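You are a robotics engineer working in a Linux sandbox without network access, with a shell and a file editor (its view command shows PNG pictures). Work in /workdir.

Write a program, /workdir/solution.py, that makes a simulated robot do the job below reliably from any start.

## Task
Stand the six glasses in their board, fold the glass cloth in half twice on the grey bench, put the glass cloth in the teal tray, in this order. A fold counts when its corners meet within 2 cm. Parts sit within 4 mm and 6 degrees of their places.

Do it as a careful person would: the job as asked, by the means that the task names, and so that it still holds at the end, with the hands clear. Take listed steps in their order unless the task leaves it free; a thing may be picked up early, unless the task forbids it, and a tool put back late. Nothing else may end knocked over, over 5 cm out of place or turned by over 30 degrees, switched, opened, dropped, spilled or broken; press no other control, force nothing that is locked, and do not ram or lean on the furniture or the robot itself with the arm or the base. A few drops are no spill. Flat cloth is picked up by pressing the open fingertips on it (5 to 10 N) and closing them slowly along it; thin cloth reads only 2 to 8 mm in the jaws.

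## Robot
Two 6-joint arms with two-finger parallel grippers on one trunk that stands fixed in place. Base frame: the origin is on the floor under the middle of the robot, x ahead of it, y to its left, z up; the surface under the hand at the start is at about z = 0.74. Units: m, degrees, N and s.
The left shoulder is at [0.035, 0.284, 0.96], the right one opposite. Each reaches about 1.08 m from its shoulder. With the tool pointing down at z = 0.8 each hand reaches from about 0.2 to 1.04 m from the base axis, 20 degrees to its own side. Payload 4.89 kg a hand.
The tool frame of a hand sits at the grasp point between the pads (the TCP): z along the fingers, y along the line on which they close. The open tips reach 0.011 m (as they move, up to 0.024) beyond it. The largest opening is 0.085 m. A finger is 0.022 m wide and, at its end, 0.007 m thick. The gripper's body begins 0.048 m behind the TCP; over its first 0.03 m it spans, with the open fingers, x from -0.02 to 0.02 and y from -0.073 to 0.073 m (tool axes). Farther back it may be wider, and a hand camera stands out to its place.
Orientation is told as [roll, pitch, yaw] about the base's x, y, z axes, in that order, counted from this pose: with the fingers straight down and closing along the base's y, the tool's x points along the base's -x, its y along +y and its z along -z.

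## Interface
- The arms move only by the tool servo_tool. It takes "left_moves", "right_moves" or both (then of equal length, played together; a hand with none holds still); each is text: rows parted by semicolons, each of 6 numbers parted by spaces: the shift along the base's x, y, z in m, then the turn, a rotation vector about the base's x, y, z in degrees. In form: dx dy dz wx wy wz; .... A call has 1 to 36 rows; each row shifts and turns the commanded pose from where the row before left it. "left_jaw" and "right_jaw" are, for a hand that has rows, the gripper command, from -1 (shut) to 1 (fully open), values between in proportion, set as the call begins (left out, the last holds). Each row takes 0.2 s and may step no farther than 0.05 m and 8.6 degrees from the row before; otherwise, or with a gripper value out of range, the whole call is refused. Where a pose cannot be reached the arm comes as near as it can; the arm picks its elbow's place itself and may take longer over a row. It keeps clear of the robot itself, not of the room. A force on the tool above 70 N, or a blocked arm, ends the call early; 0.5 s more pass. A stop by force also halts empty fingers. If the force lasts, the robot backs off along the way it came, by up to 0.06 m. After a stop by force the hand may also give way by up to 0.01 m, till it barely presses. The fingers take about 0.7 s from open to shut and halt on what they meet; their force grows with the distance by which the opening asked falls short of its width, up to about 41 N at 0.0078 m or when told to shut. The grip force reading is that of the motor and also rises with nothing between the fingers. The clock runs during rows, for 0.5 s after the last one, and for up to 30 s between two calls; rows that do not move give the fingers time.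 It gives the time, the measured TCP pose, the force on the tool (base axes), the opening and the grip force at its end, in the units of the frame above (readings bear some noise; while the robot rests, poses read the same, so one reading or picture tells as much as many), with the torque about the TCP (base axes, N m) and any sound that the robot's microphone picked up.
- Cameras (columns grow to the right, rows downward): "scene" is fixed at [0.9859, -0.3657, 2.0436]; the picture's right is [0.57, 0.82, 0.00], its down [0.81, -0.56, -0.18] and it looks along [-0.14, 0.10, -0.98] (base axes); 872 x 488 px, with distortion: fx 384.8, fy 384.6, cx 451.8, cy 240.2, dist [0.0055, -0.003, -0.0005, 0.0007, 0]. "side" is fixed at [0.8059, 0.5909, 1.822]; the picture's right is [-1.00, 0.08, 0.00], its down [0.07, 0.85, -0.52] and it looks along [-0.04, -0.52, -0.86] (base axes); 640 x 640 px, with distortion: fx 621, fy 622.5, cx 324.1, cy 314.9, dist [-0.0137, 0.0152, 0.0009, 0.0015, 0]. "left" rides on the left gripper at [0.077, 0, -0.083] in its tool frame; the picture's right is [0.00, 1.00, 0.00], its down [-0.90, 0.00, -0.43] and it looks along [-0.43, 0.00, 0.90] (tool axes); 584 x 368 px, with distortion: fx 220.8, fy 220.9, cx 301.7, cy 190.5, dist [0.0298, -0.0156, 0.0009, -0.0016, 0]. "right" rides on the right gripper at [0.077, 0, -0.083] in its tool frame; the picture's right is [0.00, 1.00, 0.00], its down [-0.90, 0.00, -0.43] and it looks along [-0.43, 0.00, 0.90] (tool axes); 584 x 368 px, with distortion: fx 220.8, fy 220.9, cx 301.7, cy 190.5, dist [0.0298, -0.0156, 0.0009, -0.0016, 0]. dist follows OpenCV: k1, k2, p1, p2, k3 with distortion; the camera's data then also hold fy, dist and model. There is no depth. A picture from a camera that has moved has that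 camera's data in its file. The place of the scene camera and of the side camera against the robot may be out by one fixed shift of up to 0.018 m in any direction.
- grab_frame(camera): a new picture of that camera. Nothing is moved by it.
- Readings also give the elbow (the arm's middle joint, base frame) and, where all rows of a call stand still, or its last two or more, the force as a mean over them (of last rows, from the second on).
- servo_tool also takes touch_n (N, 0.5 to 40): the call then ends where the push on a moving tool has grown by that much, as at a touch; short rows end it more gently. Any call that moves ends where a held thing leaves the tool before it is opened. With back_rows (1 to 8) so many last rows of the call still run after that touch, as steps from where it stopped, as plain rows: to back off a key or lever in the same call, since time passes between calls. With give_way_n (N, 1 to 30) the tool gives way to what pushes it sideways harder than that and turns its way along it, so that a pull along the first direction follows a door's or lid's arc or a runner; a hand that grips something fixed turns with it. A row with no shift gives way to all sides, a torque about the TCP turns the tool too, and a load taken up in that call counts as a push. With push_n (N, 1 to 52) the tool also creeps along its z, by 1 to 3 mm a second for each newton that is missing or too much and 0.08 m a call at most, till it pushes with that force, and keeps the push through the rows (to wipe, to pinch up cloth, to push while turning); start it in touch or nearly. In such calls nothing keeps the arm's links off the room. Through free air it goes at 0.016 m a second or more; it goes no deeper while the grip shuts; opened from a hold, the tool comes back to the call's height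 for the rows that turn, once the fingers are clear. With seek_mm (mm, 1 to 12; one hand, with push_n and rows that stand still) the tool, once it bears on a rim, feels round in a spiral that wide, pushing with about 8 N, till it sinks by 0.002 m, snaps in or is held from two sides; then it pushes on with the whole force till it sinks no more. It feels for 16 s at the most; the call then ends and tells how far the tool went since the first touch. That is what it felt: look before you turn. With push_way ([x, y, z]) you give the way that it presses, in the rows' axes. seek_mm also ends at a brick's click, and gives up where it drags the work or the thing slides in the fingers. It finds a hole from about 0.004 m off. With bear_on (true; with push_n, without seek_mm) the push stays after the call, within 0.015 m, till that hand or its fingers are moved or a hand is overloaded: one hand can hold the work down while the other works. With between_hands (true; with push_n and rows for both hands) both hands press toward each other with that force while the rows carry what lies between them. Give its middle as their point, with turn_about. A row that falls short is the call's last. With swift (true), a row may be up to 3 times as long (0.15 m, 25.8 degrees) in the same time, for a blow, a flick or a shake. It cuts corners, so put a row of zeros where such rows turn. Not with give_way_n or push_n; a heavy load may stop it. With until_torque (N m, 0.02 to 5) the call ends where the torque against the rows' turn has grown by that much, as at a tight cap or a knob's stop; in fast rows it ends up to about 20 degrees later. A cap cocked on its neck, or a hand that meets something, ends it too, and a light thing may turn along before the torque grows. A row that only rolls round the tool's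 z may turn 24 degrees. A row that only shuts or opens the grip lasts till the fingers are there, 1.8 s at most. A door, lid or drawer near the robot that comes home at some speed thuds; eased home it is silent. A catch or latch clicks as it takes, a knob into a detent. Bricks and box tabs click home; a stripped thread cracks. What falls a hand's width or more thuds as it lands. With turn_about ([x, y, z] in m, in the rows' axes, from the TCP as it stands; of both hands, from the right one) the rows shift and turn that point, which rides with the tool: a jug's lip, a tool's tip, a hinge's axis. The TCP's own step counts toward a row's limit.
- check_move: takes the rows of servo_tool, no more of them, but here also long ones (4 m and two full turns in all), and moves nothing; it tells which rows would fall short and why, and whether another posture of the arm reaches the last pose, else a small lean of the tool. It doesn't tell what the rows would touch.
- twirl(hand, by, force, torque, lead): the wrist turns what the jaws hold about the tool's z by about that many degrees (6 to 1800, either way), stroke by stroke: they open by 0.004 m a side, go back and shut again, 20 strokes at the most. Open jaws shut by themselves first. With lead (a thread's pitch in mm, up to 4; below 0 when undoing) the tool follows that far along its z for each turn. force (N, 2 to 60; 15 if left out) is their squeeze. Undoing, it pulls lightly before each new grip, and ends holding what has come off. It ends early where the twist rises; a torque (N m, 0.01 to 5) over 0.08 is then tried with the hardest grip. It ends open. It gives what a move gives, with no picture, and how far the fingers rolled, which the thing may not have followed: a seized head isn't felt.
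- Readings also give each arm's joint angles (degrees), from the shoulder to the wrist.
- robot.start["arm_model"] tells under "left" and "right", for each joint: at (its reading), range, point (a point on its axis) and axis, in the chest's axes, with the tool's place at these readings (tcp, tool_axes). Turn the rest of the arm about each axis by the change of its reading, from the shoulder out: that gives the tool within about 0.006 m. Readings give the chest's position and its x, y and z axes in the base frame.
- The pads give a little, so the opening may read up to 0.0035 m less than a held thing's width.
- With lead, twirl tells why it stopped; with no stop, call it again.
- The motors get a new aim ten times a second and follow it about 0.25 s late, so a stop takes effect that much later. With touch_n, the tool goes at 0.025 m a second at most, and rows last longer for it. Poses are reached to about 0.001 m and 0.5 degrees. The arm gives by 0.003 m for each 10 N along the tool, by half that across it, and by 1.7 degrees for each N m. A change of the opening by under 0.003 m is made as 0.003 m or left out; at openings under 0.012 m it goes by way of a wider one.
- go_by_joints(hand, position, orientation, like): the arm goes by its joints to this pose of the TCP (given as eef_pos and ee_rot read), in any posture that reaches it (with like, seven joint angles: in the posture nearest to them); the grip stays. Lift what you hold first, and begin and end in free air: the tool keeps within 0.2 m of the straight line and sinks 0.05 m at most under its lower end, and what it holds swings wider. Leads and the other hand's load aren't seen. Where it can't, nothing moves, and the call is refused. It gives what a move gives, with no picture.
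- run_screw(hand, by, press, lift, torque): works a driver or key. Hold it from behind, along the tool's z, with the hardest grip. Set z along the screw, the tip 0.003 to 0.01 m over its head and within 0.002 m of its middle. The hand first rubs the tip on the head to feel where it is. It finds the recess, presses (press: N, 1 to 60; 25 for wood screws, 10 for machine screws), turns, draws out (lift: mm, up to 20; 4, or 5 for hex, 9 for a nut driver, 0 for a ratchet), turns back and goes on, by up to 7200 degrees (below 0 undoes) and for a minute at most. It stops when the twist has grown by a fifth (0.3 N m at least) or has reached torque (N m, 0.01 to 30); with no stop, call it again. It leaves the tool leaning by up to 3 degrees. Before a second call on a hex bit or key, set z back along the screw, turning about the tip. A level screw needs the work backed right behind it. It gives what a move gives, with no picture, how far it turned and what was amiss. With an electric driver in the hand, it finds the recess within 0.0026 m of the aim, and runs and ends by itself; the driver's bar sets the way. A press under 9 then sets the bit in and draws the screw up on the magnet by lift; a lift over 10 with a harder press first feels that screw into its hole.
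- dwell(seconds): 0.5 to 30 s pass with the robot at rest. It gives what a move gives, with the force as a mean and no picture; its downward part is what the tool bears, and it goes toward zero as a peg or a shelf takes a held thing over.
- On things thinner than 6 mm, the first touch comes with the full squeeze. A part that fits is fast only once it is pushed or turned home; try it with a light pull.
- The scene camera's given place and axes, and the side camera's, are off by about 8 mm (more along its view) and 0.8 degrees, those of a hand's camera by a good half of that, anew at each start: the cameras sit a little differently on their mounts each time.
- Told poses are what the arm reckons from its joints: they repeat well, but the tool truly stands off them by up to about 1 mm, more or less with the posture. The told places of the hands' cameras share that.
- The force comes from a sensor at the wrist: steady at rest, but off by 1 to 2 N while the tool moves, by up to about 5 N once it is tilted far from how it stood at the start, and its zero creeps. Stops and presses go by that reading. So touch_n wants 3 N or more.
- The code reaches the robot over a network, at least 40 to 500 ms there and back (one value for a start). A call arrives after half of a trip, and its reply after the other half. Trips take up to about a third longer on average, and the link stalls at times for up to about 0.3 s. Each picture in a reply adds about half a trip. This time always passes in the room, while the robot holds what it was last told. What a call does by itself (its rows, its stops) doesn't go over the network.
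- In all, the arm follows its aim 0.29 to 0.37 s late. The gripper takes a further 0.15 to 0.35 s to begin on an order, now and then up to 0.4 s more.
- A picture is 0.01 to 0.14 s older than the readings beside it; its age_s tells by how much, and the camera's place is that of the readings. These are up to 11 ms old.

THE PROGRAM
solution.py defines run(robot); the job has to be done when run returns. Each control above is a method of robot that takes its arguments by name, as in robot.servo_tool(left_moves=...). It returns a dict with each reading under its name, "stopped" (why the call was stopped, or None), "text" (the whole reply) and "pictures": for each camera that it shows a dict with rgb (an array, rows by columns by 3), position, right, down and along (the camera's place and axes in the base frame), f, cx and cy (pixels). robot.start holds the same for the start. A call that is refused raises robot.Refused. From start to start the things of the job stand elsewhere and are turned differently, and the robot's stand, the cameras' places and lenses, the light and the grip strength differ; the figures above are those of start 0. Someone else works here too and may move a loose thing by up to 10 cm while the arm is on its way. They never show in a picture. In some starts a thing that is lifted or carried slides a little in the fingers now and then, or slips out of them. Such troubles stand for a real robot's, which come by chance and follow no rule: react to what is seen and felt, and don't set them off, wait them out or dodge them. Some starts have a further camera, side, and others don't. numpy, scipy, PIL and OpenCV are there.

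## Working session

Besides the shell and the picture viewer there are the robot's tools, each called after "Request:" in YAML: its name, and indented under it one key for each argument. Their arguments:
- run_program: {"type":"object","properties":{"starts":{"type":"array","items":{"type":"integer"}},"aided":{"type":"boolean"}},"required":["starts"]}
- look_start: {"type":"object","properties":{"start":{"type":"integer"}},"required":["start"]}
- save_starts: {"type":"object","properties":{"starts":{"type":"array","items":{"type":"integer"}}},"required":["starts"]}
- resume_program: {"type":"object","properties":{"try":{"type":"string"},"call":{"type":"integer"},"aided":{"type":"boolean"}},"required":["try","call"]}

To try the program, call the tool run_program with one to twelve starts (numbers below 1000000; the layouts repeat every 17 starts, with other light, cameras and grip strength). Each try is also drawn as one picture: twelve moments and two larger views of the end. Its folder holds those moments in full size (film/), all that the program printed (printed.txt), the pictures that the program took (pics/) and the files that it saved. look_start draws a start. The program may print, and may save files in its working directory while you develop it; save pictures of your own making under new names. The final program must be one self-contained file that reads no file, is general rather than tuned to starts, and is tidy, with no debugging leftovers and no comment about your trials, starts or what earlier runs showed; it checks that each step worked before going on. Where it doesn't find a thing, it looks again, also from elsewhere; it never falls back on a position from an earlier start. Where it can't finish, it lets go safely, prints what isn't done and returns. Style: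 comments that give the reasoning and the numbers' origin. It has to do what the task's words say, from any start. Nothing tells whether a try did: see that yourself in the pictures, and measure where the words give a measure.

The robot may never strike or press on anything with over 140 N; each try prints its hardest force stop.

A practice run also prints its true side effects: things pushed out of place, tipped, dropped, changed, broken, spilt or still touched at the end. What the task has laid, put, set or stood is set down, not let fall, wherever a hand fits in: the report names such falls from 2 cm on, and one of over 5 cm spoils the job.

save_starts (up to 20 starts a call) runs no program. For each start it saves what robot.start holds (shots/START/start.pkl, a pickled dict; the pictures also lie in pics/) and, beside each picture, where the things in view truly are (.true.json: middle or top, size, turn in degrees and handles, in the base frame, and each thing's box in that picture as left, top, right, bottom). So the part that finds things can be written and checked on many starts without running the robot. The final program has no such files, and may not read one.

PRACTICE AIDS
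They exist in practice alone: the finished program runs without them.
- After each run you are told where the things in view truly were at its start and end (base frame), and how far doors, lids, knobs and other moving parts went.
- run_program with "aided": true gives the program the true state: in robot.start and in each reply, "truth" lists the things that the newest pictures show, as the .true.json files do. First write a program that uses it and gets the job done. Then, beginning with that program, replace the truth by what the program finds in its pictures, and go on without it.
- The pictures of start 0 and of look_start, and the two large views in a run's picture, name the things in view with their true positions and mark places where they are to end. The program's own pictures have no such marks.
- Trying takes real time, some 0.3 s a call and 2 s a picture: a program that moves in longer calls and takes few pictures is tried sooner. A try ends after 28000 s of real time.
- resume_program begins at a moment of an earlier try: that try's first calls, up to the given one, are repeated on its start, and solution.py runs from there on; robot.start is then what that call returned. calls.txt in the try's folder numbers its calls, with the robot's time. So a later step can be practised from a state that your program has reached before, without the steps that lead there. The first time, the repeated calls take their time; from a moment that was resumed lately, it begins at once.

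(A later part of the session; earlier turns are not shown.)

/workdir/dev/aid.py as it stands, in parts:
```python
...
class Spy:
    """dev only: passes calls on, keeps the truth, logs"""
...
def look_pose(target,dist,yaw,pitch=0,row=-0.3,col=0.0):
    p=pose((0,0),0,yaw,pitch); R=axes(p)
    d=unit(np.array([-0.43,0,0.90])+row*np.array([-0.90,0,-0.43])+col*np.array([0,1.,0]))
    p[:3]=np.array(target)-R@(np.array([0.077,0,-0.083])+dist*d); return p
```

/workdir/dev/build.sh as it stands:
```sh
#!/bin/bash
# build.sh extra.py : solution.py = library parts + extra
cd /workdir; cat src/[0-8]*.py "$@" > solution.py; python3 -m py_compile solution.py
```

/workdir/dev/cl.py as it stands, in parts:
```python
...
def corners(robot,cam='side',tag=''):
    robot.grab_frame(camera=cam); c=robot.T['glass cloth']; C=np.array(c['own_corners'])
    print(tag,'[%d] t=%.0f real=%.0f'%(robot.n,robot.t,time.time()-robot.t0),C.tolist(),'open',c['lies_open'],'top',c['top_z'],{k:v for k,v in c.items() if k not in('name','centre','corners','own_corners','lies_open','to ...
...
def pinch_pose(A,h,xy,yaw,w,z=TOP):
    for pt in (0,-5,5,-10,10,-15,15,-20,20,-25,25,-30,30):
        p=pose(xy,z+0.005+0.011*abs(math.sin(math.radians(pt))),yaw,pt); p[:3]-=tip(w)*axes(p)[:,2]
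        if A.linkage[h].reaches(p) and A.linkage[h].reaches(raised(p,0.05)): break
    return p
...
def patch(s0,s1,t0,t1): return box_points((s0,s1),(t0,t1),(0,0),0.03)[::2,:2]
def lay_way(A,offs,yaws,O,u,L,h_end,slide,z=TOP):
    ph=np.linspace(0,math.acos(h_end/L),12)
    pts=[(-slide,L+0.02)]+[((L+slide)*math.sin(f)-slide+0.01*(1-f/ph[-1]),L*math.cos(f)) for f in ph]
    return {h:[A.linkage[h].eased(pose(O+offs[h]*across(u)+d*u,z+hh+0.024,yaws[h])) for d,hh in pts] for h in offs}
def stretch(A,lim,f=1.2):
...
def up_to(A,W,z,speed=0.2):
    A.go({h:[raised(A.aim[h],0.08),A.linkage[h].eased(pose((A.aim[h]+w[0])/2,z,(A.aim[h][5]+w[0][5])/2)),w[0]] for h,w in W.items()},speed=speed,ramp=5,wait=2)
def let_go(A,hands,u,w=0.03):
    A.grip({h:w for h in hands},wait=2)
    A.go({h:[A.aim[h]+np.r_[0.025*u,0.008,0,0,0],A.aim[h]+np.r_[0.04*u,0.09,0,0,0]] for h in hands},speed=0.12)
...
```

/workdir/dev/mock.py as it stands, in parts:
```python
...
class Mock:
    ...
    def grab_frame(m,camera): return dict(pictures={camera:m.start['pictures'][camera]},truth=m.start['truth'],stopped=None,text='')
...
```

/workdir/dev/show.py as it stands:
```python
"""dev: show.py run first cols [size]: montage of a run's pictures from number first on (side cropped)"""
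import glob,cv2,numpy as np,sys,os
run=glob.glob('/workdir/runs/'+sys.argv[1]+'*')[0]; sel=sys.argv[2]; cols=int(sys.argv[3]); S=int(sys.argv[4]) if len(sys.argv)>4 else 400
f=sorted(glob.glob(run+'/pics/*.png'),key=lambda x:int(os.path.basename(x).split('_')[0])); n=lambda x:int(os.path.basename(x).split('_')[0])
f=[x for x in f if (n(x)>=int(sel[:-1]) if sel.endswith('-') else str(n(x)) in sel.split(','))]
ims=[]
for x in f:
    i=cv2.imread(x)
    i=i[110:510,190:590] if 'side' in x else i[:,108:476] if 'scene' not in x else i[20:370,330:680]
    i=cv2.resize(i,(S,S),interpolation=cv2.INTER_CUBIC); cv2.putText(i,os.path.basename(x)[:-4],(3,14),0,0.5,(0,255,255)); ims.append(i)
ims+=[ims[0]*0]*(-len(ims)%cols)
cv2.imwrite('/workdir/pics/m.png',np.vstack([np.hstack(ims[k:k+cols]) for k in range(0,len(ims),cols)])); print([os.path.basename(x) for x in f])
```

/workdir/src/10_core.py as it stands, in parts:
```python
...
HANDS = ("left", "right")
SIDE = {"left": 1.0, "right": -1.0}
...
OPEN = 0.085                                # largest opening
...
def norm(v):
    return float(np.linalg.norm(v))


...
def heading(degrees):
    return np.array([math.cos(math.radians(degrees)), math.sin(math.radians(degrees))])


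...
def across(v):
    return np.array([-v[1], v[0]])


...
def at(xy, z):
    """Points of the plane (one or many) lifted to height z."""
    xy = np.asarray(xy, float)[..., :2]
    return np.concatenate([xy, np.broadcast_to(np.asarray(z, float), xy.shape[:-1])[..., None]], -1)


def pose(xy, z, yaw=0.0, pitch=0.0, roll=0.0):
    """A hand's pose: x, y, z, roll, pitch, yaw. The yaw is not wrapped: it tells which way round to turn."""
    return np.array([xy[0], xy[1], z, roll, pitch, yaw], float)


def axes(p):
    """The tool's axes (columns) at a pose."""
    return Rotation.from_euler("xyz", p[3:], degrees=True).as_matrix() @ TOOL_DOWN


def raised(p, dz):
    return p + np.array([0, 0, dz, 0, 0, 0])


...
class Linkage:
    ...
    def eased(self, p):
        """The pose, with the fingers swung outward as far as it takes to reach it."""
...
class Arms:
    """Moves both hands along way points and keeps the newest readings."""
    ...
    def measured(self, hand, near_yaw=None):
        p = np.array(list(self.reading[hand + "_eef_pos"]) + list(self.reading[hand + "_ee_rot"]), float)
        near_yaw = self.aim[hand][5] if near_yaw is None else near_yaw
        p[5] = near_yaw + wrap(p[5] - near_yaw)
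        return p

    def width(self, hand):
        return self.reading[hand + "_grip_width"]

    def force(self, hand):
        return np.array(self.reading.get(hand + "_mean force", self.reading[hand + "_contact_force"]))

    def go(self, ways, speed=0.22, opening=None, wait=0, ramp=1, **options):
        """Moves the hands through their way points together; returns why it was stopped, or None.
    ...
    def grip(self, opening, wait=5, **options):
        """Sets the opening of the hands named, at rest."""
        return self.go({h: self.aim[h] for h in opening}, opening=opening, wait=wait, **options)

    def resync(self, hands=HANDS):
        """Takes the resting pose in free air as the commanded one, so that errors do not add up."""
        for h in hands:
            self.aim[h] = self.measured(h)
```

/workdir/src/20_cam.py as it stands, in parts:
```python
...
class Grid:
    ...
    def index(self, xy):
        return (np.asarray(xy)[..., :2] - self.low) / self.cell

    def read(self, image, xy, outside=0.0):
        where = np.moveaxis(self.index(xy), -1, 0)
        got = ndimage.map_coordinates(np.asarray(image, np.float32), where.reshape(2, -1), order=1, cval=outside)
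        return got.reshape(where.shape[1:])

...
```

View /workdir/pics/m.png

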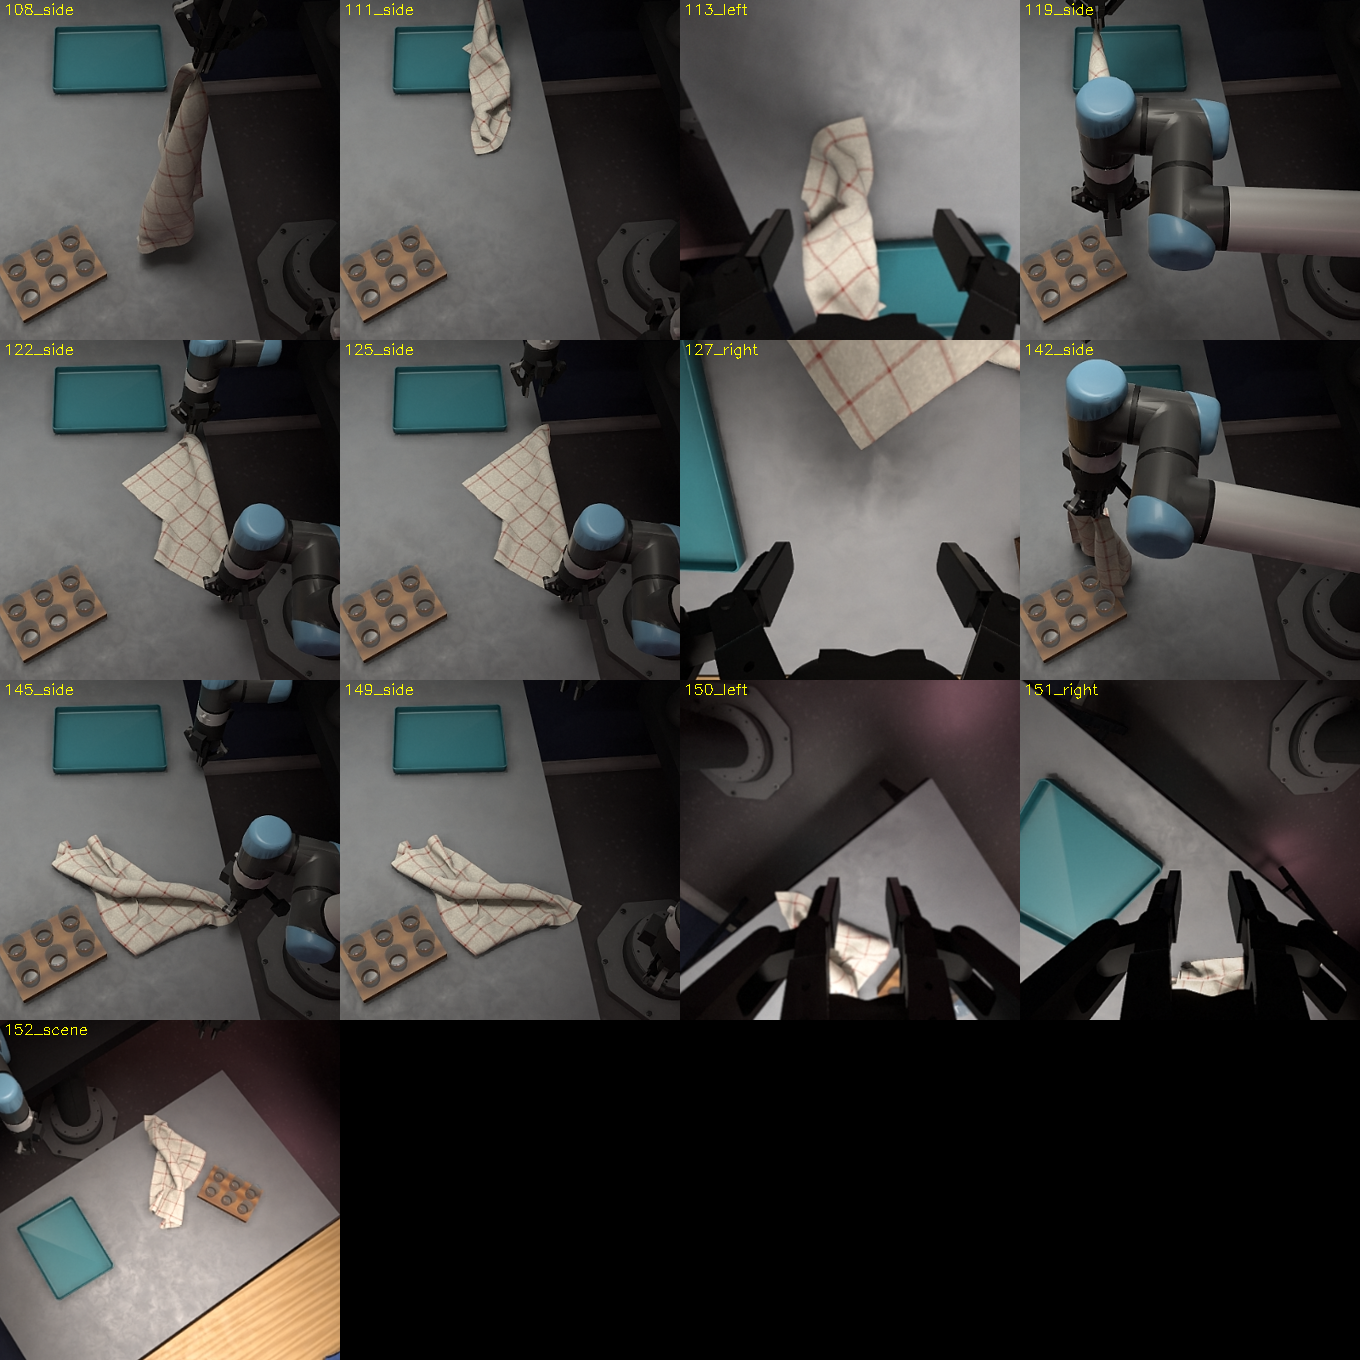

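```bash
cd /workdir && sed -n '100,116p' runs/010_start0/calls.txt; cat > dev/x.py <<'E'

def run(robot):
    robot=Spy(robot); A=Arms(robot); robot.grab_frame(camera='scene'); print(A.aim, A.width('left'),A.width('right'))
    O=np.array([0.70,-0.08]); u=np.array([-1.,0]); yw={'left':-45,'right':45}
    def W(d): return {h:A.linkage[h].eased(pose(O+[0,SIDE[h]*d/2],1.08,yw[h])) for h in HANDS}
    up_to(A,{h:[p] for h,p in W(0.33).items()},1.0)
    for d in (0.33,0.36,0.38,0.395,0.41,0.42,0.43,0.44,0.45):
        st=A.go(W(d),wait=4,speed=0.05); C=corners(robot,'scene',tag='%.3f'%d)
        print('   ',[(A.force(h),A.width(h),A.measured(h)[:3]) for h in HANDS],'len %.3f'%norm(C[1]-C[2]))
        if st: break
E
dev/build.sh dev/aid.py dev/cl.py dev/x.py && python3 dev/mock.py 0 | tail -2 | cut -c1-200
```

```text
100 174.9 s grab_frame
101 178.3 s servo_tool
102 178.4 s grab_frame
103 180.2 s servo_tool
104 181.3 s servo_tool
105 184.1 s servo_tool
106 189.9 s servo_tool
107 191.2 s servo_tool
108 192.6 s servo_tool
109 194.0 s servo_tool
110 195.3 s servo_tool
111 196.7 s servo_tool
112 197.9 s servo_tool
113 199.2 s servo_tool
114 200.6 s servo_tool
115 200.6 s grab_frame
116 206.0 s servo_tool
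0.450 [20] t=19 real=0 [[0.655, -0.058, 0.755], [0.741, -0.105, 0.742], [0.697, -0.145, 0.794], [0.507, -0.246, 0.744]] open 0.26 top 0.8 
    [(array([0., 0., 0.]), 0.0853, array([0.7  , 0.145, 1.08 ])), (array([0., 0., 0.]), 0.0853, array([ 0.7  , -0.305,  1.08 ]))] len 0.079
```

Request:
resume_program:
  try: "runs/010_start0"
  call: 105
  aided: true

```text
start 0: the program ran to its end; ended at 198 s after 12 calls; force stops 0; side effects: glass cloth is still touched; picture: runs/011_start0/film.png
truly, at the start (base frame, m): tasting board middle [0.894, 0.167, 0.75], turned -154.0 degrees; tasting glass middle [0.617, -0.039, 0.77], turned -131.0 degrees; tasting glass middle [0.7, 0.235, 0.77], turned 172.0 degrees; tasting glass middle [0.541, 0.29, 0.77], turned -137.0 degrees; tasting glass middle [0.581, 0.105, 0.77], turned -35.0 degrees; tasting glass middle [0.691, 0.316, 0.77], turned -8.0 degrees; tasting glass middle [0.746, -0.007, 0.77], turned -59.0 degrees; glass cloth middle [0.657, -0.157, 0.761], its own corners [[0.655, -0.058, 0.755], [0.741, -0.105, 0.742], [0.697, -0.145, 0.794], [0.507, -0.246, 0.744]], 26% lying open; grey bench top [0.83, -0.15, 0.74], turned -90.0 degrees; linen tray top [0.722, -0.43, 0.744], turned -93.0 degrees; teal tray middle [0.722, -0.43, 0.752], turned -93.0 degrees
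truly, at the end (base frame, m): tasting board middle [0.894, 0.167, 0.75], turned -154.0 degrees; tasting glass middle [0.851, 0.11, 0.776], turned -131.0 degrees; tasting glass middle [0.966, 0.164, 0.776], turned 170.0 degrees; tasting glass middle [0.823, 0.167, 0.776], turned -137.0 degrees; tasting glass middle [0.88, 0.194, 0.776], turned -35.0 degrees; tasting glass middle [0.909, 0.137, 0.776], turned -8.0 degrees; tasting glass middle [0.937, 0.223, 0.776], turned -59.0 degrees; glass cloth middle [0.709, 0.094, 0.839], its own corners [[0.677, 0.186, 0.791], [0.69, 0.135, 1.067], [0.772, -0.018, 0.741], [0.716, -0.053, 0.741]], 16% lying open; grey bench top [0.83, -0.15, 0.74], turned -90.0 degrees; linen tray top [0.722, -0.43, 0.744], turned -93.0 degrees; teal tray middle [0.722, -0.43, 0.752], turned -93.0 degrees
{'left': array([  0.5205,   0.1705,   0.7832,  -0.1   ,   0.    , -89.8   ]), 'right': array([  0.6943,  -0.1508,   0.7656,   0.2   ,  -0.3   , -13.8   ])} 0.0015 0.0015
0.330 [4] t=190 real=21 [[0.716, 0.138, 0.782], [0.689, 0.095, 1.067], [0.715, -0.23, 1.057], [0.722, -0.283, 0.777]] open 0.21 top 1.067 
    [(array([-0.72,  0.4 , -0.25]), 0.0015, array([0.7   , 0.0849, 1.0801])), (array([ 0.05,  0.08, -0.45]), 0.0, array([ 0.6995, -0.2451,  1.0773]))] len 0.326
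0.360 [6] t=192 real=27 [[0.705, 0.141, 0.778], [0.689, 0.11, 1.067], [0.715, -0.245, 1.057], [0.715, -0.286, 0.776]] open 0.19 top 1.067 
    [(array([-0.39, -0.5 , -0.5 ]), 0.0015, array([0.7   , 0.1001, 1.08  ])), (array([-0.22, -0.11, -0.17]), 0.0, array([ 0.6993, -0.2602,  1.0776]))] len 0.356
0.380 [8] t=194 real=32 [[0.699, 0.142, 0.776], [0.69, 0.12, 1.067], [0.715, -0.255, 1.057], [0.71, -0.288, 0.775]] open 0.14 top 1.067 
    [(array([ 0.04, -0.74, -0.09]), 0.0015, array([0.7004, 0.1102, 1.0798])), (array([-0.09, -0.03, -0.5 ]), 0.0, array([ 0.6992, -0.2703,  1.0774]))] len 0.376
0.395 [10] t=196 real=38 [[0.69, 0.141, 0.774], [0.689, 0.128, 1.067], [0.715, -0.262, 1.058], [0.708, -0.289, 0.775]] open 0.09 top 1.067 
    [(array([-0.13, -0.87, -0.74]), 0.0015, array([0.7   , 0.1175, 1.0801])), (array([-0.19, -0.04, -0.47]), 0.0, array([ 0.6998, -0.2774,  1.0782]))] len 0.391
   [11 t=197.9] STOP stopped in row 5 (right hand): the held thing left the tool; the commanded pose is now the measured one
0.410 [12] t=198 real=43 [[0.683, 0.192, 0.795], [0.69, 0.135, 1.067], [0.768, -0.016, 0.741], [0.715, -0.054, 0.741]] open 0.16 top 1.067 
    [(array([-0.67, -0.67, -0.09]), 0.0015, array([0.7003, 0.1251, 1.0803])), (array([-0.03,  0.13, -0.15]), 0.0, array([ 0.6997, -0.2855,  1.078 ]))] len 0.368
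```

```bash
cd /workdir && cat > dev/x.py <<'E'

def run(robot):
    robot=Spy(robot); A=Arms(robot); robot.grab_frame(camera='scene')
    O=np.array([0.79,-0.11]); u=heading(180); yw={'left':-45,'right':-45}
    W=lay_way(A,{h:-SIDE[h]*0.185 for h in HANDS},yw,O,u,0.285,0.005,0.03); up_to(A,W,1.0)
    A.go({h:w[1:] for h,w in W.items()},speed=0.13,ramp=3); C=corners(robot,tag='laid')
    let_go(A,HANDS,u*0.3); corners(robot,tag='free')
    A.go({'left':look_pose((0.66,0.02,0.74),0.33,-90),'right':look_pose((0.66,-0.24,0.74),0.33,90)},opening={h:OPEN for h in HANDS}); corners(robot,tag='flat')
    robot.grab_frame(camera='left'); robot.grab_frame(camera='right')
E
dev/build.sh dev/aid.py dev/cl.py dev/x.py && python3 dev/mock.py 0 | tail -1 | cut -c1-200
```

```text
flat [9] t=16 real=0 [[0.655, -0.058, 0.755], [0.741, -0.105, 0.742], [0.697, -0.145, 0.794], [0.507, -0.246, 0.744]] open 0.26 top 0.8 
```

Request:
resume_program:
  try: "runs/010_start0"
  call: 105
  aided: true

```text
start 0: the program ran to its end; ended at 202 s after 11 calls; force stops 0; side effects: none; picture: runs/012_start0/film.png
truly, at the start (base frame, m): tasting board middle [0.894, 0.167, 0.75], turned -154.0 degrees; tasting glass middle [0.617, -0.039, 0.77], turned -131.0 degrees; tasting glass middle [0.7, 0.235, 0.77], turned 172.0 degrees; tasting glass middle [0.541, 0.29, 0.77], turned -137.0 degrees; tasting glass middle [0.581, 0.105, 0.77], turned -35.0 degrees; tasting glass middle [0.691, 0.316, 0.77], turned -8.0 degrees; tasting glass middle [0.746, -0.007, 0.77], turned -59.0 degrees; glass cloth middle [0.657, -0.157, 0.761], its own corners [[0.655, -0.058, 0.755], [0.741, -0.105, 0.742], [0.697, -0.145, 0.794], [0.507, -0.246, 0.744]], 26% lying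 open; grey bench top [0.83, -0.15, 0.74], turned -90.0 degrees; linen tray top [0.722, -0.43, 0.744], turned -93.0 degrees; teal tray middle [0.722, -0.43, 0.752], turned -93.0 degrees
truly, at the end (base frame, m): tasting board middle [0.894, 0.167, 0.75], turned -154.0 degrees; tasting glass middle [0.851, 0.11, 0.776], turned -131.0 degrees; tasting glass middle [0.966, 0.164, 0.776], turned 170.0 degrees; tasting glass middle [0.823, 0.167, 0.776], turned -137.0 degrees; tasting glass middle [0.88, 0.194, 0.776], turned -35.0 degrees; tasting glass middle [0.909, 0.137, 0.776], turned -8.0 degrees; tasting glass middle [0.937, 0.223, 0.776], turned -59.0 degrees; glass cloth middle [0.603, -0.102, 0.743], its own corners [[0.734, 0.115, 0.741], [0.464, 0.072, 0.726], [0.467, -0.288, 0.756], [0.741, -0.314, 0.747]], 81% lying open; grey bench top [0.83, -0.15, 0.74], turned -90.0 degrees; linen tray top [0.722, -0.43, 0.744], turned -93.0 degrees; teal tray middle [0.722, -0.43, 0.752], turned -93.0 degrees
laid [4] t=194 real=29 [[0.734, 0.115, 0.741], [0.495, 0.085, 0.757], [0.52, -0.31, 0.747], [0.742, -0.314, 0.747]] open 0.77 top 0.763 
free [7] t=197 real=38 [[0.734, 0.115, 0.741], [0.464, 0.072, 0.726], [0.467, -0.288, 0.756], [0.741, -0.314, 0.747]] open 0.81 top 0.767 
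flat [9] t=202 real=43 [[0.734, 0.115, 0.741], [0.464, 0.072, 0.726], [0.467, -0.288, 0.756], [0.741, -0.314, 0.747]] open 0.81 top 0.767
```

```bash
cd /workdir && python3 dev/show.py 012 130- 3 450
```

```text
['134_scene.png', '138_side.png', '141_side.png', '143_side.png', '144_left.png', '145_right.png']
```

View /workdir/pics/m.png

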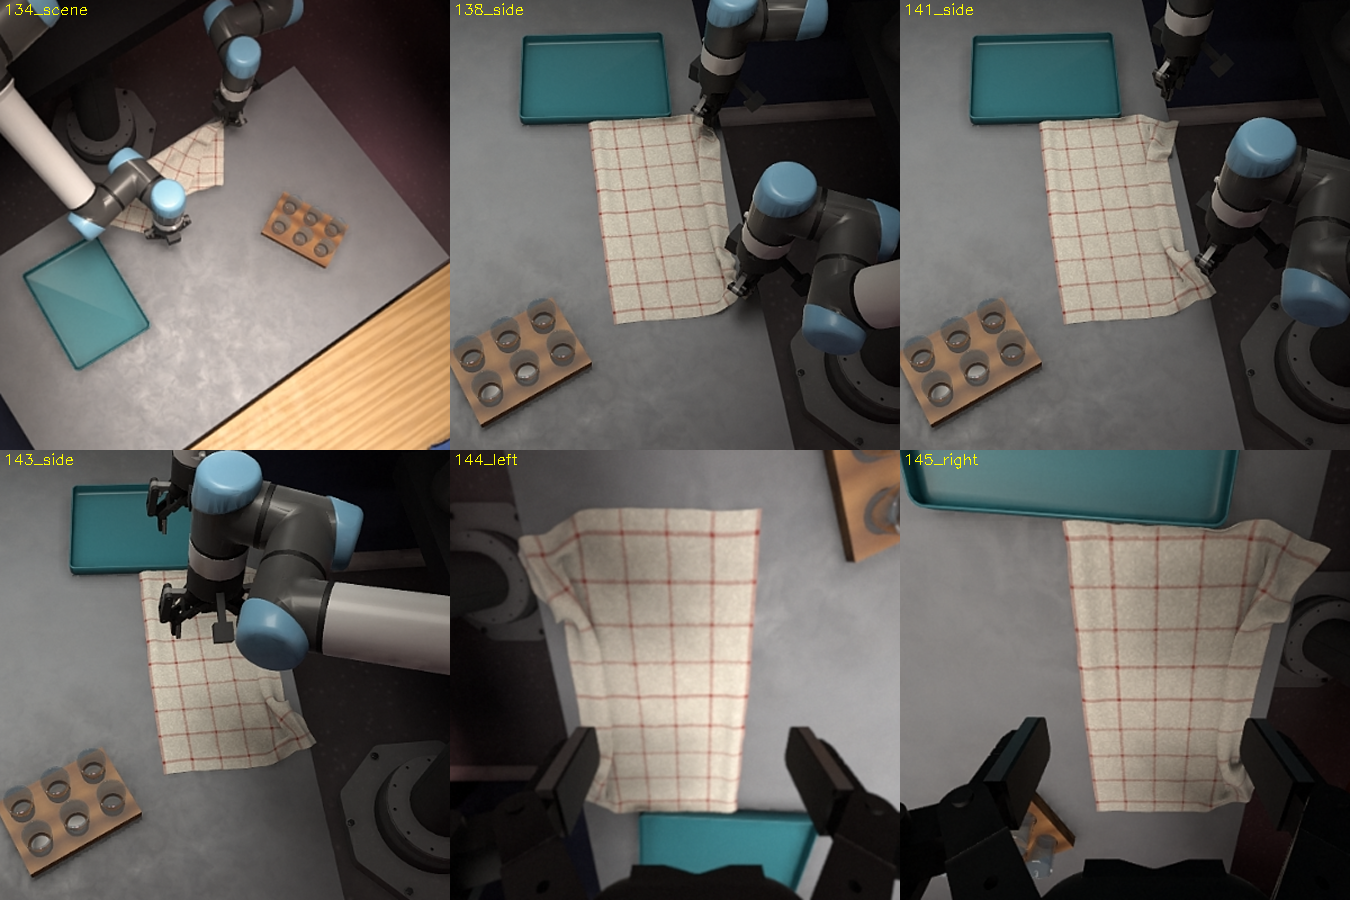

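```bash
cd /workdir && python3 - <<'E'
s=open('dev/cl.py').read()
old=s[s.index("    ph=np.linspace(0,math.acos"):s.index("    return {h:[A.linkage[h].eased(pose(O+offs")]
new='''    t=np.linspace(0,1,14)**2; x=-0.015+t*(L-h_end+0.015); pts=list(zip(x+slide*(t**0.4-1),L-x))
'''
s=s.replace(old,new)
s=s.replace("return {h:[A.linkage[h].eased(pose(O+offs[h]*across(u)+d*u,z+hh+0.024,yaws[h])) for d,hh in pts] for h in offs}","return {h:[by_tip(A,h,O+offs[h]*across(u)+d*u,z+hh,yaws[h]) for d,hh in pts] for h in offs}")
s=s.replace("def lay_way(","""def by_tip(A,h,xy,z,yaw):
    p=A.linkage[h].eased(pose(xy,z+0.024,yaw)); p[:3]=at(xy,z)-0.024*axes(p)[:,2]; return p
def lay_way(""")
open('dev/cl.py','w').write(s)
E
cat > dev/x.py <<'E'

def run(robot):
    robot=Spy(robot); A=Arms(robot); robot.grab_frame(camera='scene')
    O=np.array([0.795,-0.095]); u=heading(180); yw={'left':-45,'right':-135}
    W=lay_way(A,{h:-SIDE[h]*0.198 for h in HANDS},yw,O,u,0.285,0.005,0.03); up_to(A,W,1.0); corners(robot,tag='hang')
    A.go({h:w[1:] for h,w in W.items()},speed=0.13,ramp=3); C=corners(robot,tag='laid')
    let_go(A,HANDS,u*0.3); corners(robot,tag='free')
    A.go({'left':look_pose((0.66,0.02,0.74),0.33,-90),'right':look_pose((0.66,-0.24,0.74),0.33,90)},opening={h:OPEN for h in HANDS}); corners(robot,tag='flat')
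    robot.grab_frame(camera='left'); robot.grab_frame(camera='right')
E
dev/build.sh dev/aid.py dev/cl.py dev/x.py && python3 dev/mock.py 0 | tail -1 | cut -c1-200
```

```text
flat [10] t=20 real=0 [[0.655, -0.058, 0.755], [0.741, -0.105, 0.742], [0.697, -0.145, 0.794], [0.507, -0.246, 0.744]] open 0.26 top 0.8 
```

Request:
resume_program:
  try: "runs/010_start0"
  call: 105
  aided: true

```text
start 0: the program ran to its end; ended at 205 s after 12 calls; force stops 0; side effects: none; picture: runs/013_start0/film.png
truly, at the start (base frame, m): tasting board middle [0.894, 0.167, 0.75], turned -154.0 degrees; tasting glass middle [0.617, -0.039, 0.77], turned -131.0 degrees; tasting glass middle [0.7, 0.235, 0.77], turned 172.0 degrees; tasting glass middle [0.541, 0.29, 0.77], turned -137.0 degrees; tasting glass middle [0.581, 0.105, 0.77], turned -35.0 degrees; tasting glass middle [0.691, 0.316, 0.77], turned -8.0 degrees; tasting glass middle [0.746, -0.007, 0.77], turned -59.0 degrees; glass cloth middle [0.657, -0.157, 0.761], its own corners [[0.655, -0.058, 0.755], [0.741, -0.105, 0.742], [0.697, -0.145, 0.794], [0.507, -0.246, 0.744]], 26% lying open; grey bench top [0.83, -0.15, 0.74], turned -90.0 degrees; linen tray top [0.722, -0.43, 0.744], turned -93.0 degrees; teal tray middle [0.722, -0.43, 0.752], turned -93.0 degrees
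truly, at the end (base frame, m): tasting board middle [0.894, 0.167, 0.75], turned -154.0 degrees; tasting glass middle [0.851, 0.11, 0.776], turned -131.0 degrees; tasting glass middle [0.966, 0.164, 0.776], turned 170.0 degrees; tasting glass middle [0.823, 0.167, 0.776], turned -137.0 degrees; tasting glass middle [0.88, 0.194, 0.776], turned -35.0 degrees; tasting glass middle [0.909, 0.137, 0.776], turned -8.0 degrees; tasting glass middle [0.937, 0.223, 0.776], turned -59.0 degrees; glass cloth middle [0.712, 0.04, 0.753], its own corners [[0.75, 0.102, 0.741], [0.498, 0.108, 0.742], [0.813, -0.103, 0.744], [0.7, -0.131, 0.751]], 40% lying open; grey bench top [0.83, -0.15, 0.74], turned -90.0 degrees; linen tray top [0.722, -0.43, 0.744], turned -93.0 degrees; teal tray middle [0.722, -0.43, 0.752], turned -93.0 degrees
   [2 t=188.3] STOP stopped in row 18 (right hand): the held thing left the tool; the commanded pose is now the measured one
hang [3] t=188 real=24 [[0.758, 0.152, 0.741], [0.747, 0.133, 1.017], [0.801, -0.11, 0.751], [0.717, -0.166, 0.751]] open 0.36 top 1.017 
laid [5] t=194 real=52 [[0.75, 0.102, 0.741], [0.505, 0.114, 0.756], [0.813, -0.102, 0.744], [0.7, -0.131, 0.751]] open 0.39 top 0.79 
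free [8] t=198 real=57 [[0.75, 0.102, 0.741], [0.498, 0.108, 0.742], [0.813, -0.103, 0.744], [0.7, -0.131, 0.751]] open 0.4 top 0.789 
flat [10] t=205 real=65 [[0.75, 0.102, 0.741], [0.498, 0.108, 0.742], [0.813, -0.103, 0.744], [0.7, -0.131, 0.751]] open 0.4 top 0.789
```

```bash
cd /workdir && python3 dev/show.py 013 135- 3 400
```

```text
['136_side.png', '139_side.png', '142_side.png', '145_side.png', '146_left.png', '147_right.png']
```

View /workdir/pics/m.png

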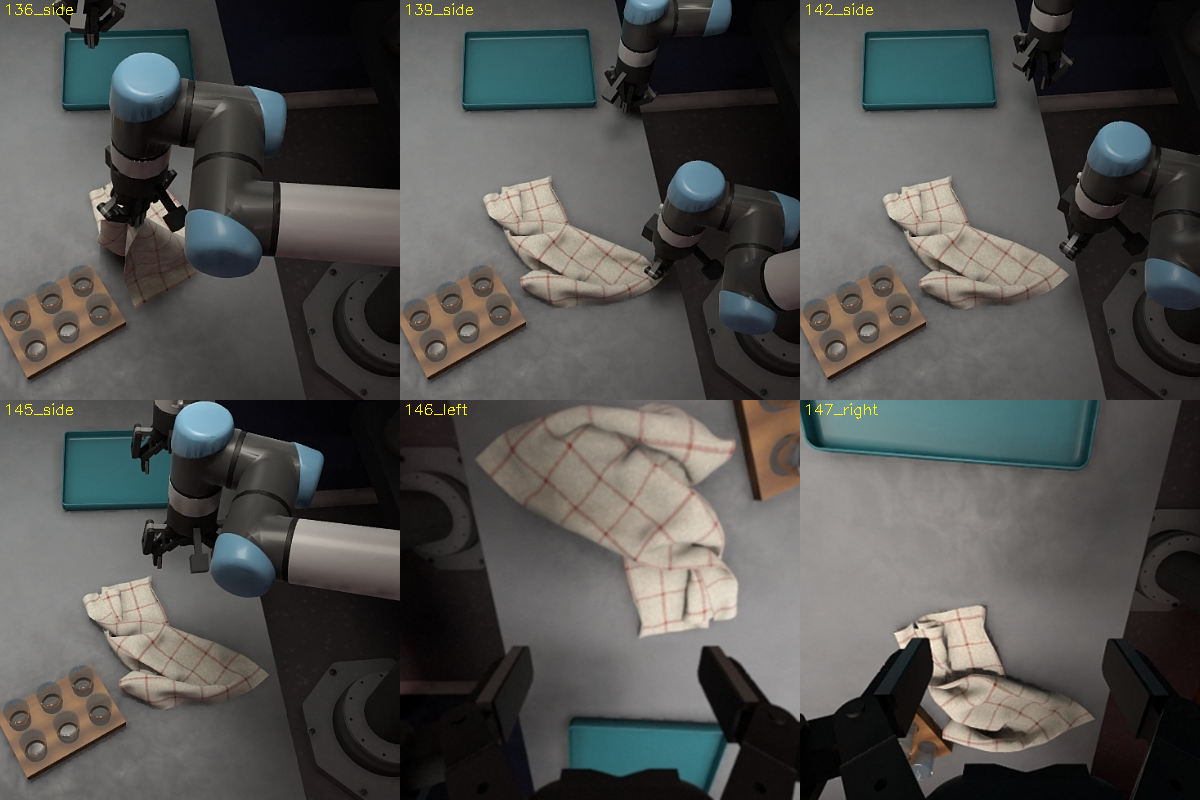

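```bash
cd /workdir && cat > dev/x.py <<'E'

def run(robot):
    robot=Spy(robot); A=Arms(robot); robot.grab_frame(camera='scene'); h='left'
    A.go({'right':pose((0.5,-0.45),1.0,0)})
    for y,w,f,steps in ((0.03,0.035,6,1),(-0.03,0.05,6,1),(-0.09,0.035,10,1),(0.03,0.05,8,3),(-0.03,0.024,8,1),(-0.09,0.065,8,1)):
        p=pinch_pose(A,h,(0.713,y),-180,w)
        A.go({h:[raised(p,0.04),p]},opening={h:w}); A.go({h:p},wait=2,push_n=f); z0=A.measured(h)[2]; f0=A.force(h)[2]
        for k in range(steps): A.grip({h:w*(1-(k+1)/steps)},wait=1,push_n=f)
        s='y %.2f w %.3f f %d steps %d: z %.4f f %.1f -> z %.4f f %s width %.4f'%(y,w,f,steps,z0,f0,A.measured(h)[2],A.force(h),A.width(h))
        q=A.aim[h].copy(); A.go({h:raised(q,0.04)},wait=1); robot.grab_frame(camera=h); print(s,'lifted %.4f'%A.width(h),A.reading['left_grasp_force'],robot.t,flush=True)
        A.go({h:raised(q,0.001)},speed=0.1); A.grip({h:w},wait=3); A.go({h:raised(q,0.05)}); robot.grab_frame(camera=h); A.resync([h])
E
dev/build.sh dev/aid.py dev/cl.py dev/x.py && python3 dev/mock.py 0 | tail -1 | cut -c1-200; tail -2 runs/012_start0/calls.txt
```

```text
y -0.09 w 0.065 f 8 steps 1: z 0.7622 f 0.0 -> z 0.7622 f [0. 0. 0.] width 0.0020 lifted 0.0020 0.1 52.2
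115 202.2 s grab_frame
116 202.3 s grab_frame
```

Request:
resume_program:
  try: "runs/012_start0"
  call: 114
  aided: true

```text
start 0: the program ran to its end; ended at 303 s after 58 calls; force stops 0; side effects: none; picture: runs/014_start0/film.png
truly, at the start (base frame, m): tasting board middle [0.894, 0.167, 0.75], turned -154.0 degrees; tasting glass middle [0.617, -0.039, 0.77], turned -131.0 degrees; tasting glass middle [0.7, 0.235, 0.77], turned 172.0 degrees; tasting glass middle [0.541, 0.29, 0.77], turned -137.0 degrees; tasting glass middle [0.581, 0.105, 0.77], turned -35.0 degrees; tasting glass middle [0.691, 0.316, 0.77], turned -8.0 degrees; tasting glass middle [0.746, -0.007, 0.77], turned -59.0 degrees; glass cloth middle [0.657, -0.157, 0.761], its own corners [[0.655, -0.058, 0.755], [0.741, -0.105, 0.742], [0.697, -0.145, 0.794], [0.507, -0.246, 0.744]], 26% lying open; grey bench top [0.83, -0.15, 0.74], turned -90.0 degrees; linen tray top [0.722, -0.43, 0.744], turned -93.0 degrees; teal tray middle [0.722, -0.43, 0.752], turned -93.0 degrees
truly, at the end (base frame, m): tasting board middle [0.894, 0.167, 0.75], turned -154.0 degrees; tasting glass middle [0.851, 0.11, 0.776], turned -131.0 degrees; tasting glass middle [0.966, 0.164, 0.776], turned 170.0 degrees; tasting glass middle [0.823, 0.167, 0.776], turned -137.0 degrees; tasting glass middle [0.88, 0.194, 0.776], turned -35.0 degrees; tasting glass middle [0.909, 0.137, 0.776], turned -8.0 degrees; tasting glass middle [0.937, 0.223, 0.776], turned -59.0 degrees; glass cloth middle [0.637, -0.084, 0.745], its own corners [[0.781, 0.097, 0.741], [0.495, 0.094, 0.741], [0.522, -0.297, 0.747], [0.801, -0.231, 0.747]], 76% lying open; grey bench top [0.83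, -0.15, 0.74], turned -90.0 degrees; linen tray top [0.722, -0.43, 0.744], turned -93.0 degrees; teal tray middle [0.722, -0.43, 0.752], turned -93.0 degrees
y 0.03 w 0.035 f 6 steps 1: z 0.7647 f 2.2 -> z 0.7653 f [-0.5 -0.5  5.4] width 0.0000 lifted 0.0000 0.0 217.4
y -0.03 w 0.050 f 6 steps 1: z 0.7624 f 1.5 -> z 0.7654 f [-0.3 -0.2  5.6] width 0.0028 lifted 0.0028 3.7 232.5
y -0.09 w 0.035 f 10 steps 1: z 0.7643 f 5.1 -> z 0.7651 f [-0.6  0.1  9.1] width 0.0025 lifted 0.0025 5.6 249.1
y 0.03 w 0.050 f 8 steps 3: z 0.7623 f 3.6 -> z 0.7654 f [-1.   0.2  9.3] width 0.0019 lifted 0.0019 40.8 266.8
y -0.03 w 0.024 f 8 steps 1: z 0.7651 f 3.6 -> z 0.7653 f [-0.7 -0.2  8.1] width 0.0025 lifted 0.0025 7.9 281.9
y -0.09 w 0.065 f 8 steps 1: z 0.7588 f 3.9 -> z 0.7654 f [ 0.2 -0.2  7.6] width 0.0040 lifted 0.0019 41.0 297.9
```

```bash
cd /workdir && python3 dev/show.py 014 147- 4 368
```

```text
['152_left.png', '156_left.png', '162_left.png', '166_left.png', '172_left.png', '176_left.png', '184_left.png', '188_left.png', '194_left.png', '198_left.png', '204_left.png', '208_left.png']
```

View /workdir/pics/m.png

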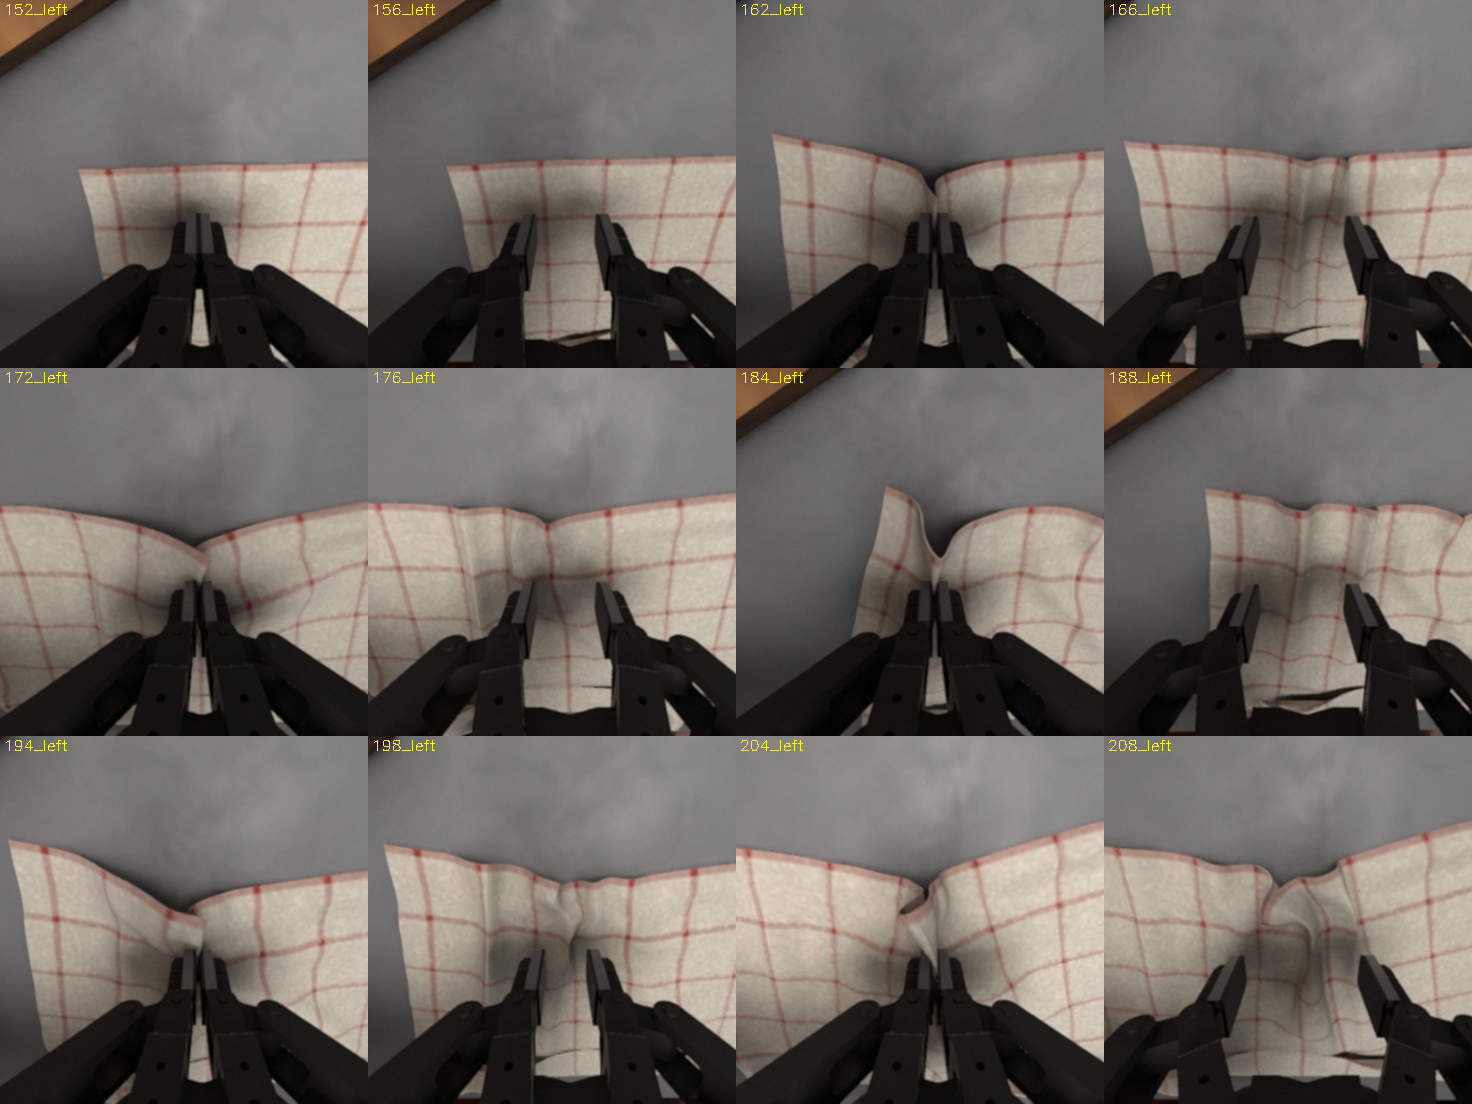

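```bash
cd /workdir && sed -n '116,125p' runs/014_start0/calls.txt | tr '\n' ';'; cat > dev/x.py <<'E'

def run(robot):
    robot=Spy(robot); A=Arms(robot); robot.grab_frame(camera='scene')
    st=lambda:' '.join('%.4f/%.0f'%(A.width(h),A.reading[h+'_grasp_force']) for h in HANDS)
    for x,ys,w,f,steps in ((0.712,(0.07,-0.14),0.035,8,(0,)),(0.66,(0.04,-0.17),0.05,8,(0,)),(0.61,(0.0,-0.21),0.035,8,(0.018,0))):
        P={h:pinch_pose(A,h,(x,y),-90*SIDE[h],w) for h,y in zip(HANDS,ys)}
        A.go({h:[raised(p,0.04),raised(p,-0.002)] for h,p in P.items()},opening={h:w for h in P}); A.go({h:A.aim[h] for h in P},wait=4,push_n=f); t0=robot.t
        print('w',w,steps,'before',[round(A.force(h)[2],1) for h in P])
        for o in steps: A.grip({h:o for h in P},wait=1,push_n=f); print('  closed',st(),'%.1f s'%(robot.t-t0))
        q={h:A.aim[h].copy() for h in P}; A.go({h:raised(q[h],0.03) for h in P},wait=3); print('  lifted',st()); 
        A.grip({h:0 for h in P},wait=3); print('  again',st()); f0=A.force('right')[1]-A.force('left')[1]
        for k in range(6):
            s=A.go({h:A.aim[h]+np.array([0,0.003*SIDE[h],0,0,0,0]) for h in P},wait=2,ramp=0); F=(A.force('right')[1]-A.force('left')[1]-f0)/2
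            print('   pull %d mm: %.1f N'%(6*k+6,F),st())
            if s or F>8: break
        A.go({h:raised(q[h],0.001) for h in P},speed=0.1); A.grip({h:w for h in P},wait=3); A.go({h:raised(q[h],0.05) for h in P}); A.resync(); corners(robot,'left')
E
dev/build.sh dev/aid.py dev/cl.py dev/x.py && python3 dev/mock.py 0 | tail -1 | cut -c1-200
```

```text
116 205.6 s servo_tool;117 209.1 s servo_tool;118 210.3 s servo_tool;119 216.0 s servo_tool;120 217.4 s servo_tool;121 217.4 s grab_frame;122 218.8 s servo_tool;123 221.2 s servo_tool;124 222.6 s servo_tool;125 222.6 s grab_frame; [47] t=54 real=0 [[0.655, -0.058, 0.755], [0.741, -0.105, 0.742], [0.697, -0.145, 0.794], [0.507, -0.246, 0.744]] open 0.26 top 0.8 
```

Request:
resume_program:
  try: "runs/012_start0"
  call: 114
  aided: true

```text
start 0: the program ran to its end; ended at 266 s after 38 calls; force stops 0; side effects: none; picture: runs/015_start0/film.png
truly, at the start (base frame, m): tasting board middle [0.894, 0.167, 0.75], turned -154.0 degrees; tasting glass middle [0.617, -0.039, 0.77], turned -131.0 degrees; tasting glass middle [0.7, 0.235, 0.77], turned 172.0 degrees; tasting glass middle [0.541, 0.29, 0.77], turned -137.0 degrees; tasting glass middle [0.581, 0.105, 0.77], turned -35.0 degrees; tasting glass middle [0.691, 0.316, 0.77], turned -8.0 degrees; tasting glass middle [0.746, -0.007, 0.77], turned -59.0 degrees; glass cloth middle [0.657, -0.157, 0.761], its own corners [[0.655, -0.058, 0.755], [0.741, -0.105, 0.742], [0.697, -0.145, 0.794], [0.507, -0.246, 0.744]], 26% lying open; grey bench top [0.83, -0.15, 0.74], turned -90.0 degrees; linen tray top [0.722, -0.43, 0.744], turned -93.0 degrees; teal tray middle [0.722, -0.43, 0.752], turned -93.0 degrees
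truly, at the end (base frame, m): tasting board middle [0.894, 0.167, 0.75], turned -154.0 degrees; tasting glass middle [0.851, 0.11, 0.776], turned -131.0 degrees; tasting glass middle [0.966, 0.164, 0.776], turned 170.0 degrees; tasting glass middle [0.823, 0.167, 0.776], turned -137.0 degrees; tasting glass middle [0.88, 0.194, 0.776], turned -35.0 degrees; tasting glass middle [0.909, 0.137, 0.776], turned -8.0 degrees; tasting glass middle [0.937, 0.223, 0.776], turned -59.0 degrees; glass cloth middle [0.627, -0.098, 0.744], its own corners [[0.749, 0.115, 0.742], [0.488, 0.071, 0.741], [0.476, -0.255, 0.747], [0.749, -0.309, 0.746]], 74% lying open; grey bench top [0.83, -0.15, 0.74], turned -90.0 degrees; linen tray top [0.722, -0.43, 0.744], turned -93.0 degrees; teal tray middle [0.722, -0.43, 0.752], turned -93.0 degrees
w 0.035 (0,) before [np.float64(6.9), np.float64(7.4)]
  closed 0.0019/36 0.0019/41 2.4 s
  lifted 0.0019/36 0.0019/41
  again 0.0019/36 0.0019/41
   pull 6 mm: 2.0 N 0.0019/36 0.0019/41
   pull 12 mm: 6.0 N 0.0019/37 0.0019/40
   pull 18 mm: 10.3 N 0.0019/36 0.0019/41
 [13] t=220 real=65 [[0.739, 0.115, 0.742], [0.474, 0.075, 0.741], [0.471, -0.279, 0.746], [0.751, -0.31, 0.746]] open 0.79 top 0.767 
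w 0.05 (0,) before [np.float64(7.5), np.float64(6.5)]
  closed 0.0019/40 0.0028/4 5.7 s
  lifted 0.0019/41 0.0019/41
  again 0.0019/41 0.0019/41
   pull 6 mm: 1.9 N 0.0019/41 0.0019/41
   pull 12 mm: 6.5 N 0.0019/41 0.0019/41
   pull 18 mm: 11.2 N 0.0019/40 0.0019/41
 [25] t=242 real=135 [[0.75, 0.116, 0.742], [0.491, 0.08, 0.741], [0.481, -0.271, 0.747], [0.758, -0.309, 0.746]] open 0.76 top 0.767 
w 0.035 (0.018, 0) before [np.float64(7.4), np.float64(7.5)]
  closed 0.0152/0 0.0170/2 2.4 s
  closed 0.0019/41 0.0037/5 8.2 s
  lifted 0.0019/41 0.0015/41
  again 0.0019/41 0.0015/40
   pull 6 mm: 2.5 N 0.0019/41 0.0015/41
   pull 12 mm: 6.7 N 0.0019/41 0.0015/40
   pull 18 mm: 11.6 N 0.0019/41 0.0015/41
 [38] t=266 real=212 [[0.749, 0.115, 0.742], [0.488, 0.071, 0.741], [0.476, -0.255, 0.747], [0.749, -0.309, 0.746]] open 0.74 top 0.77
```

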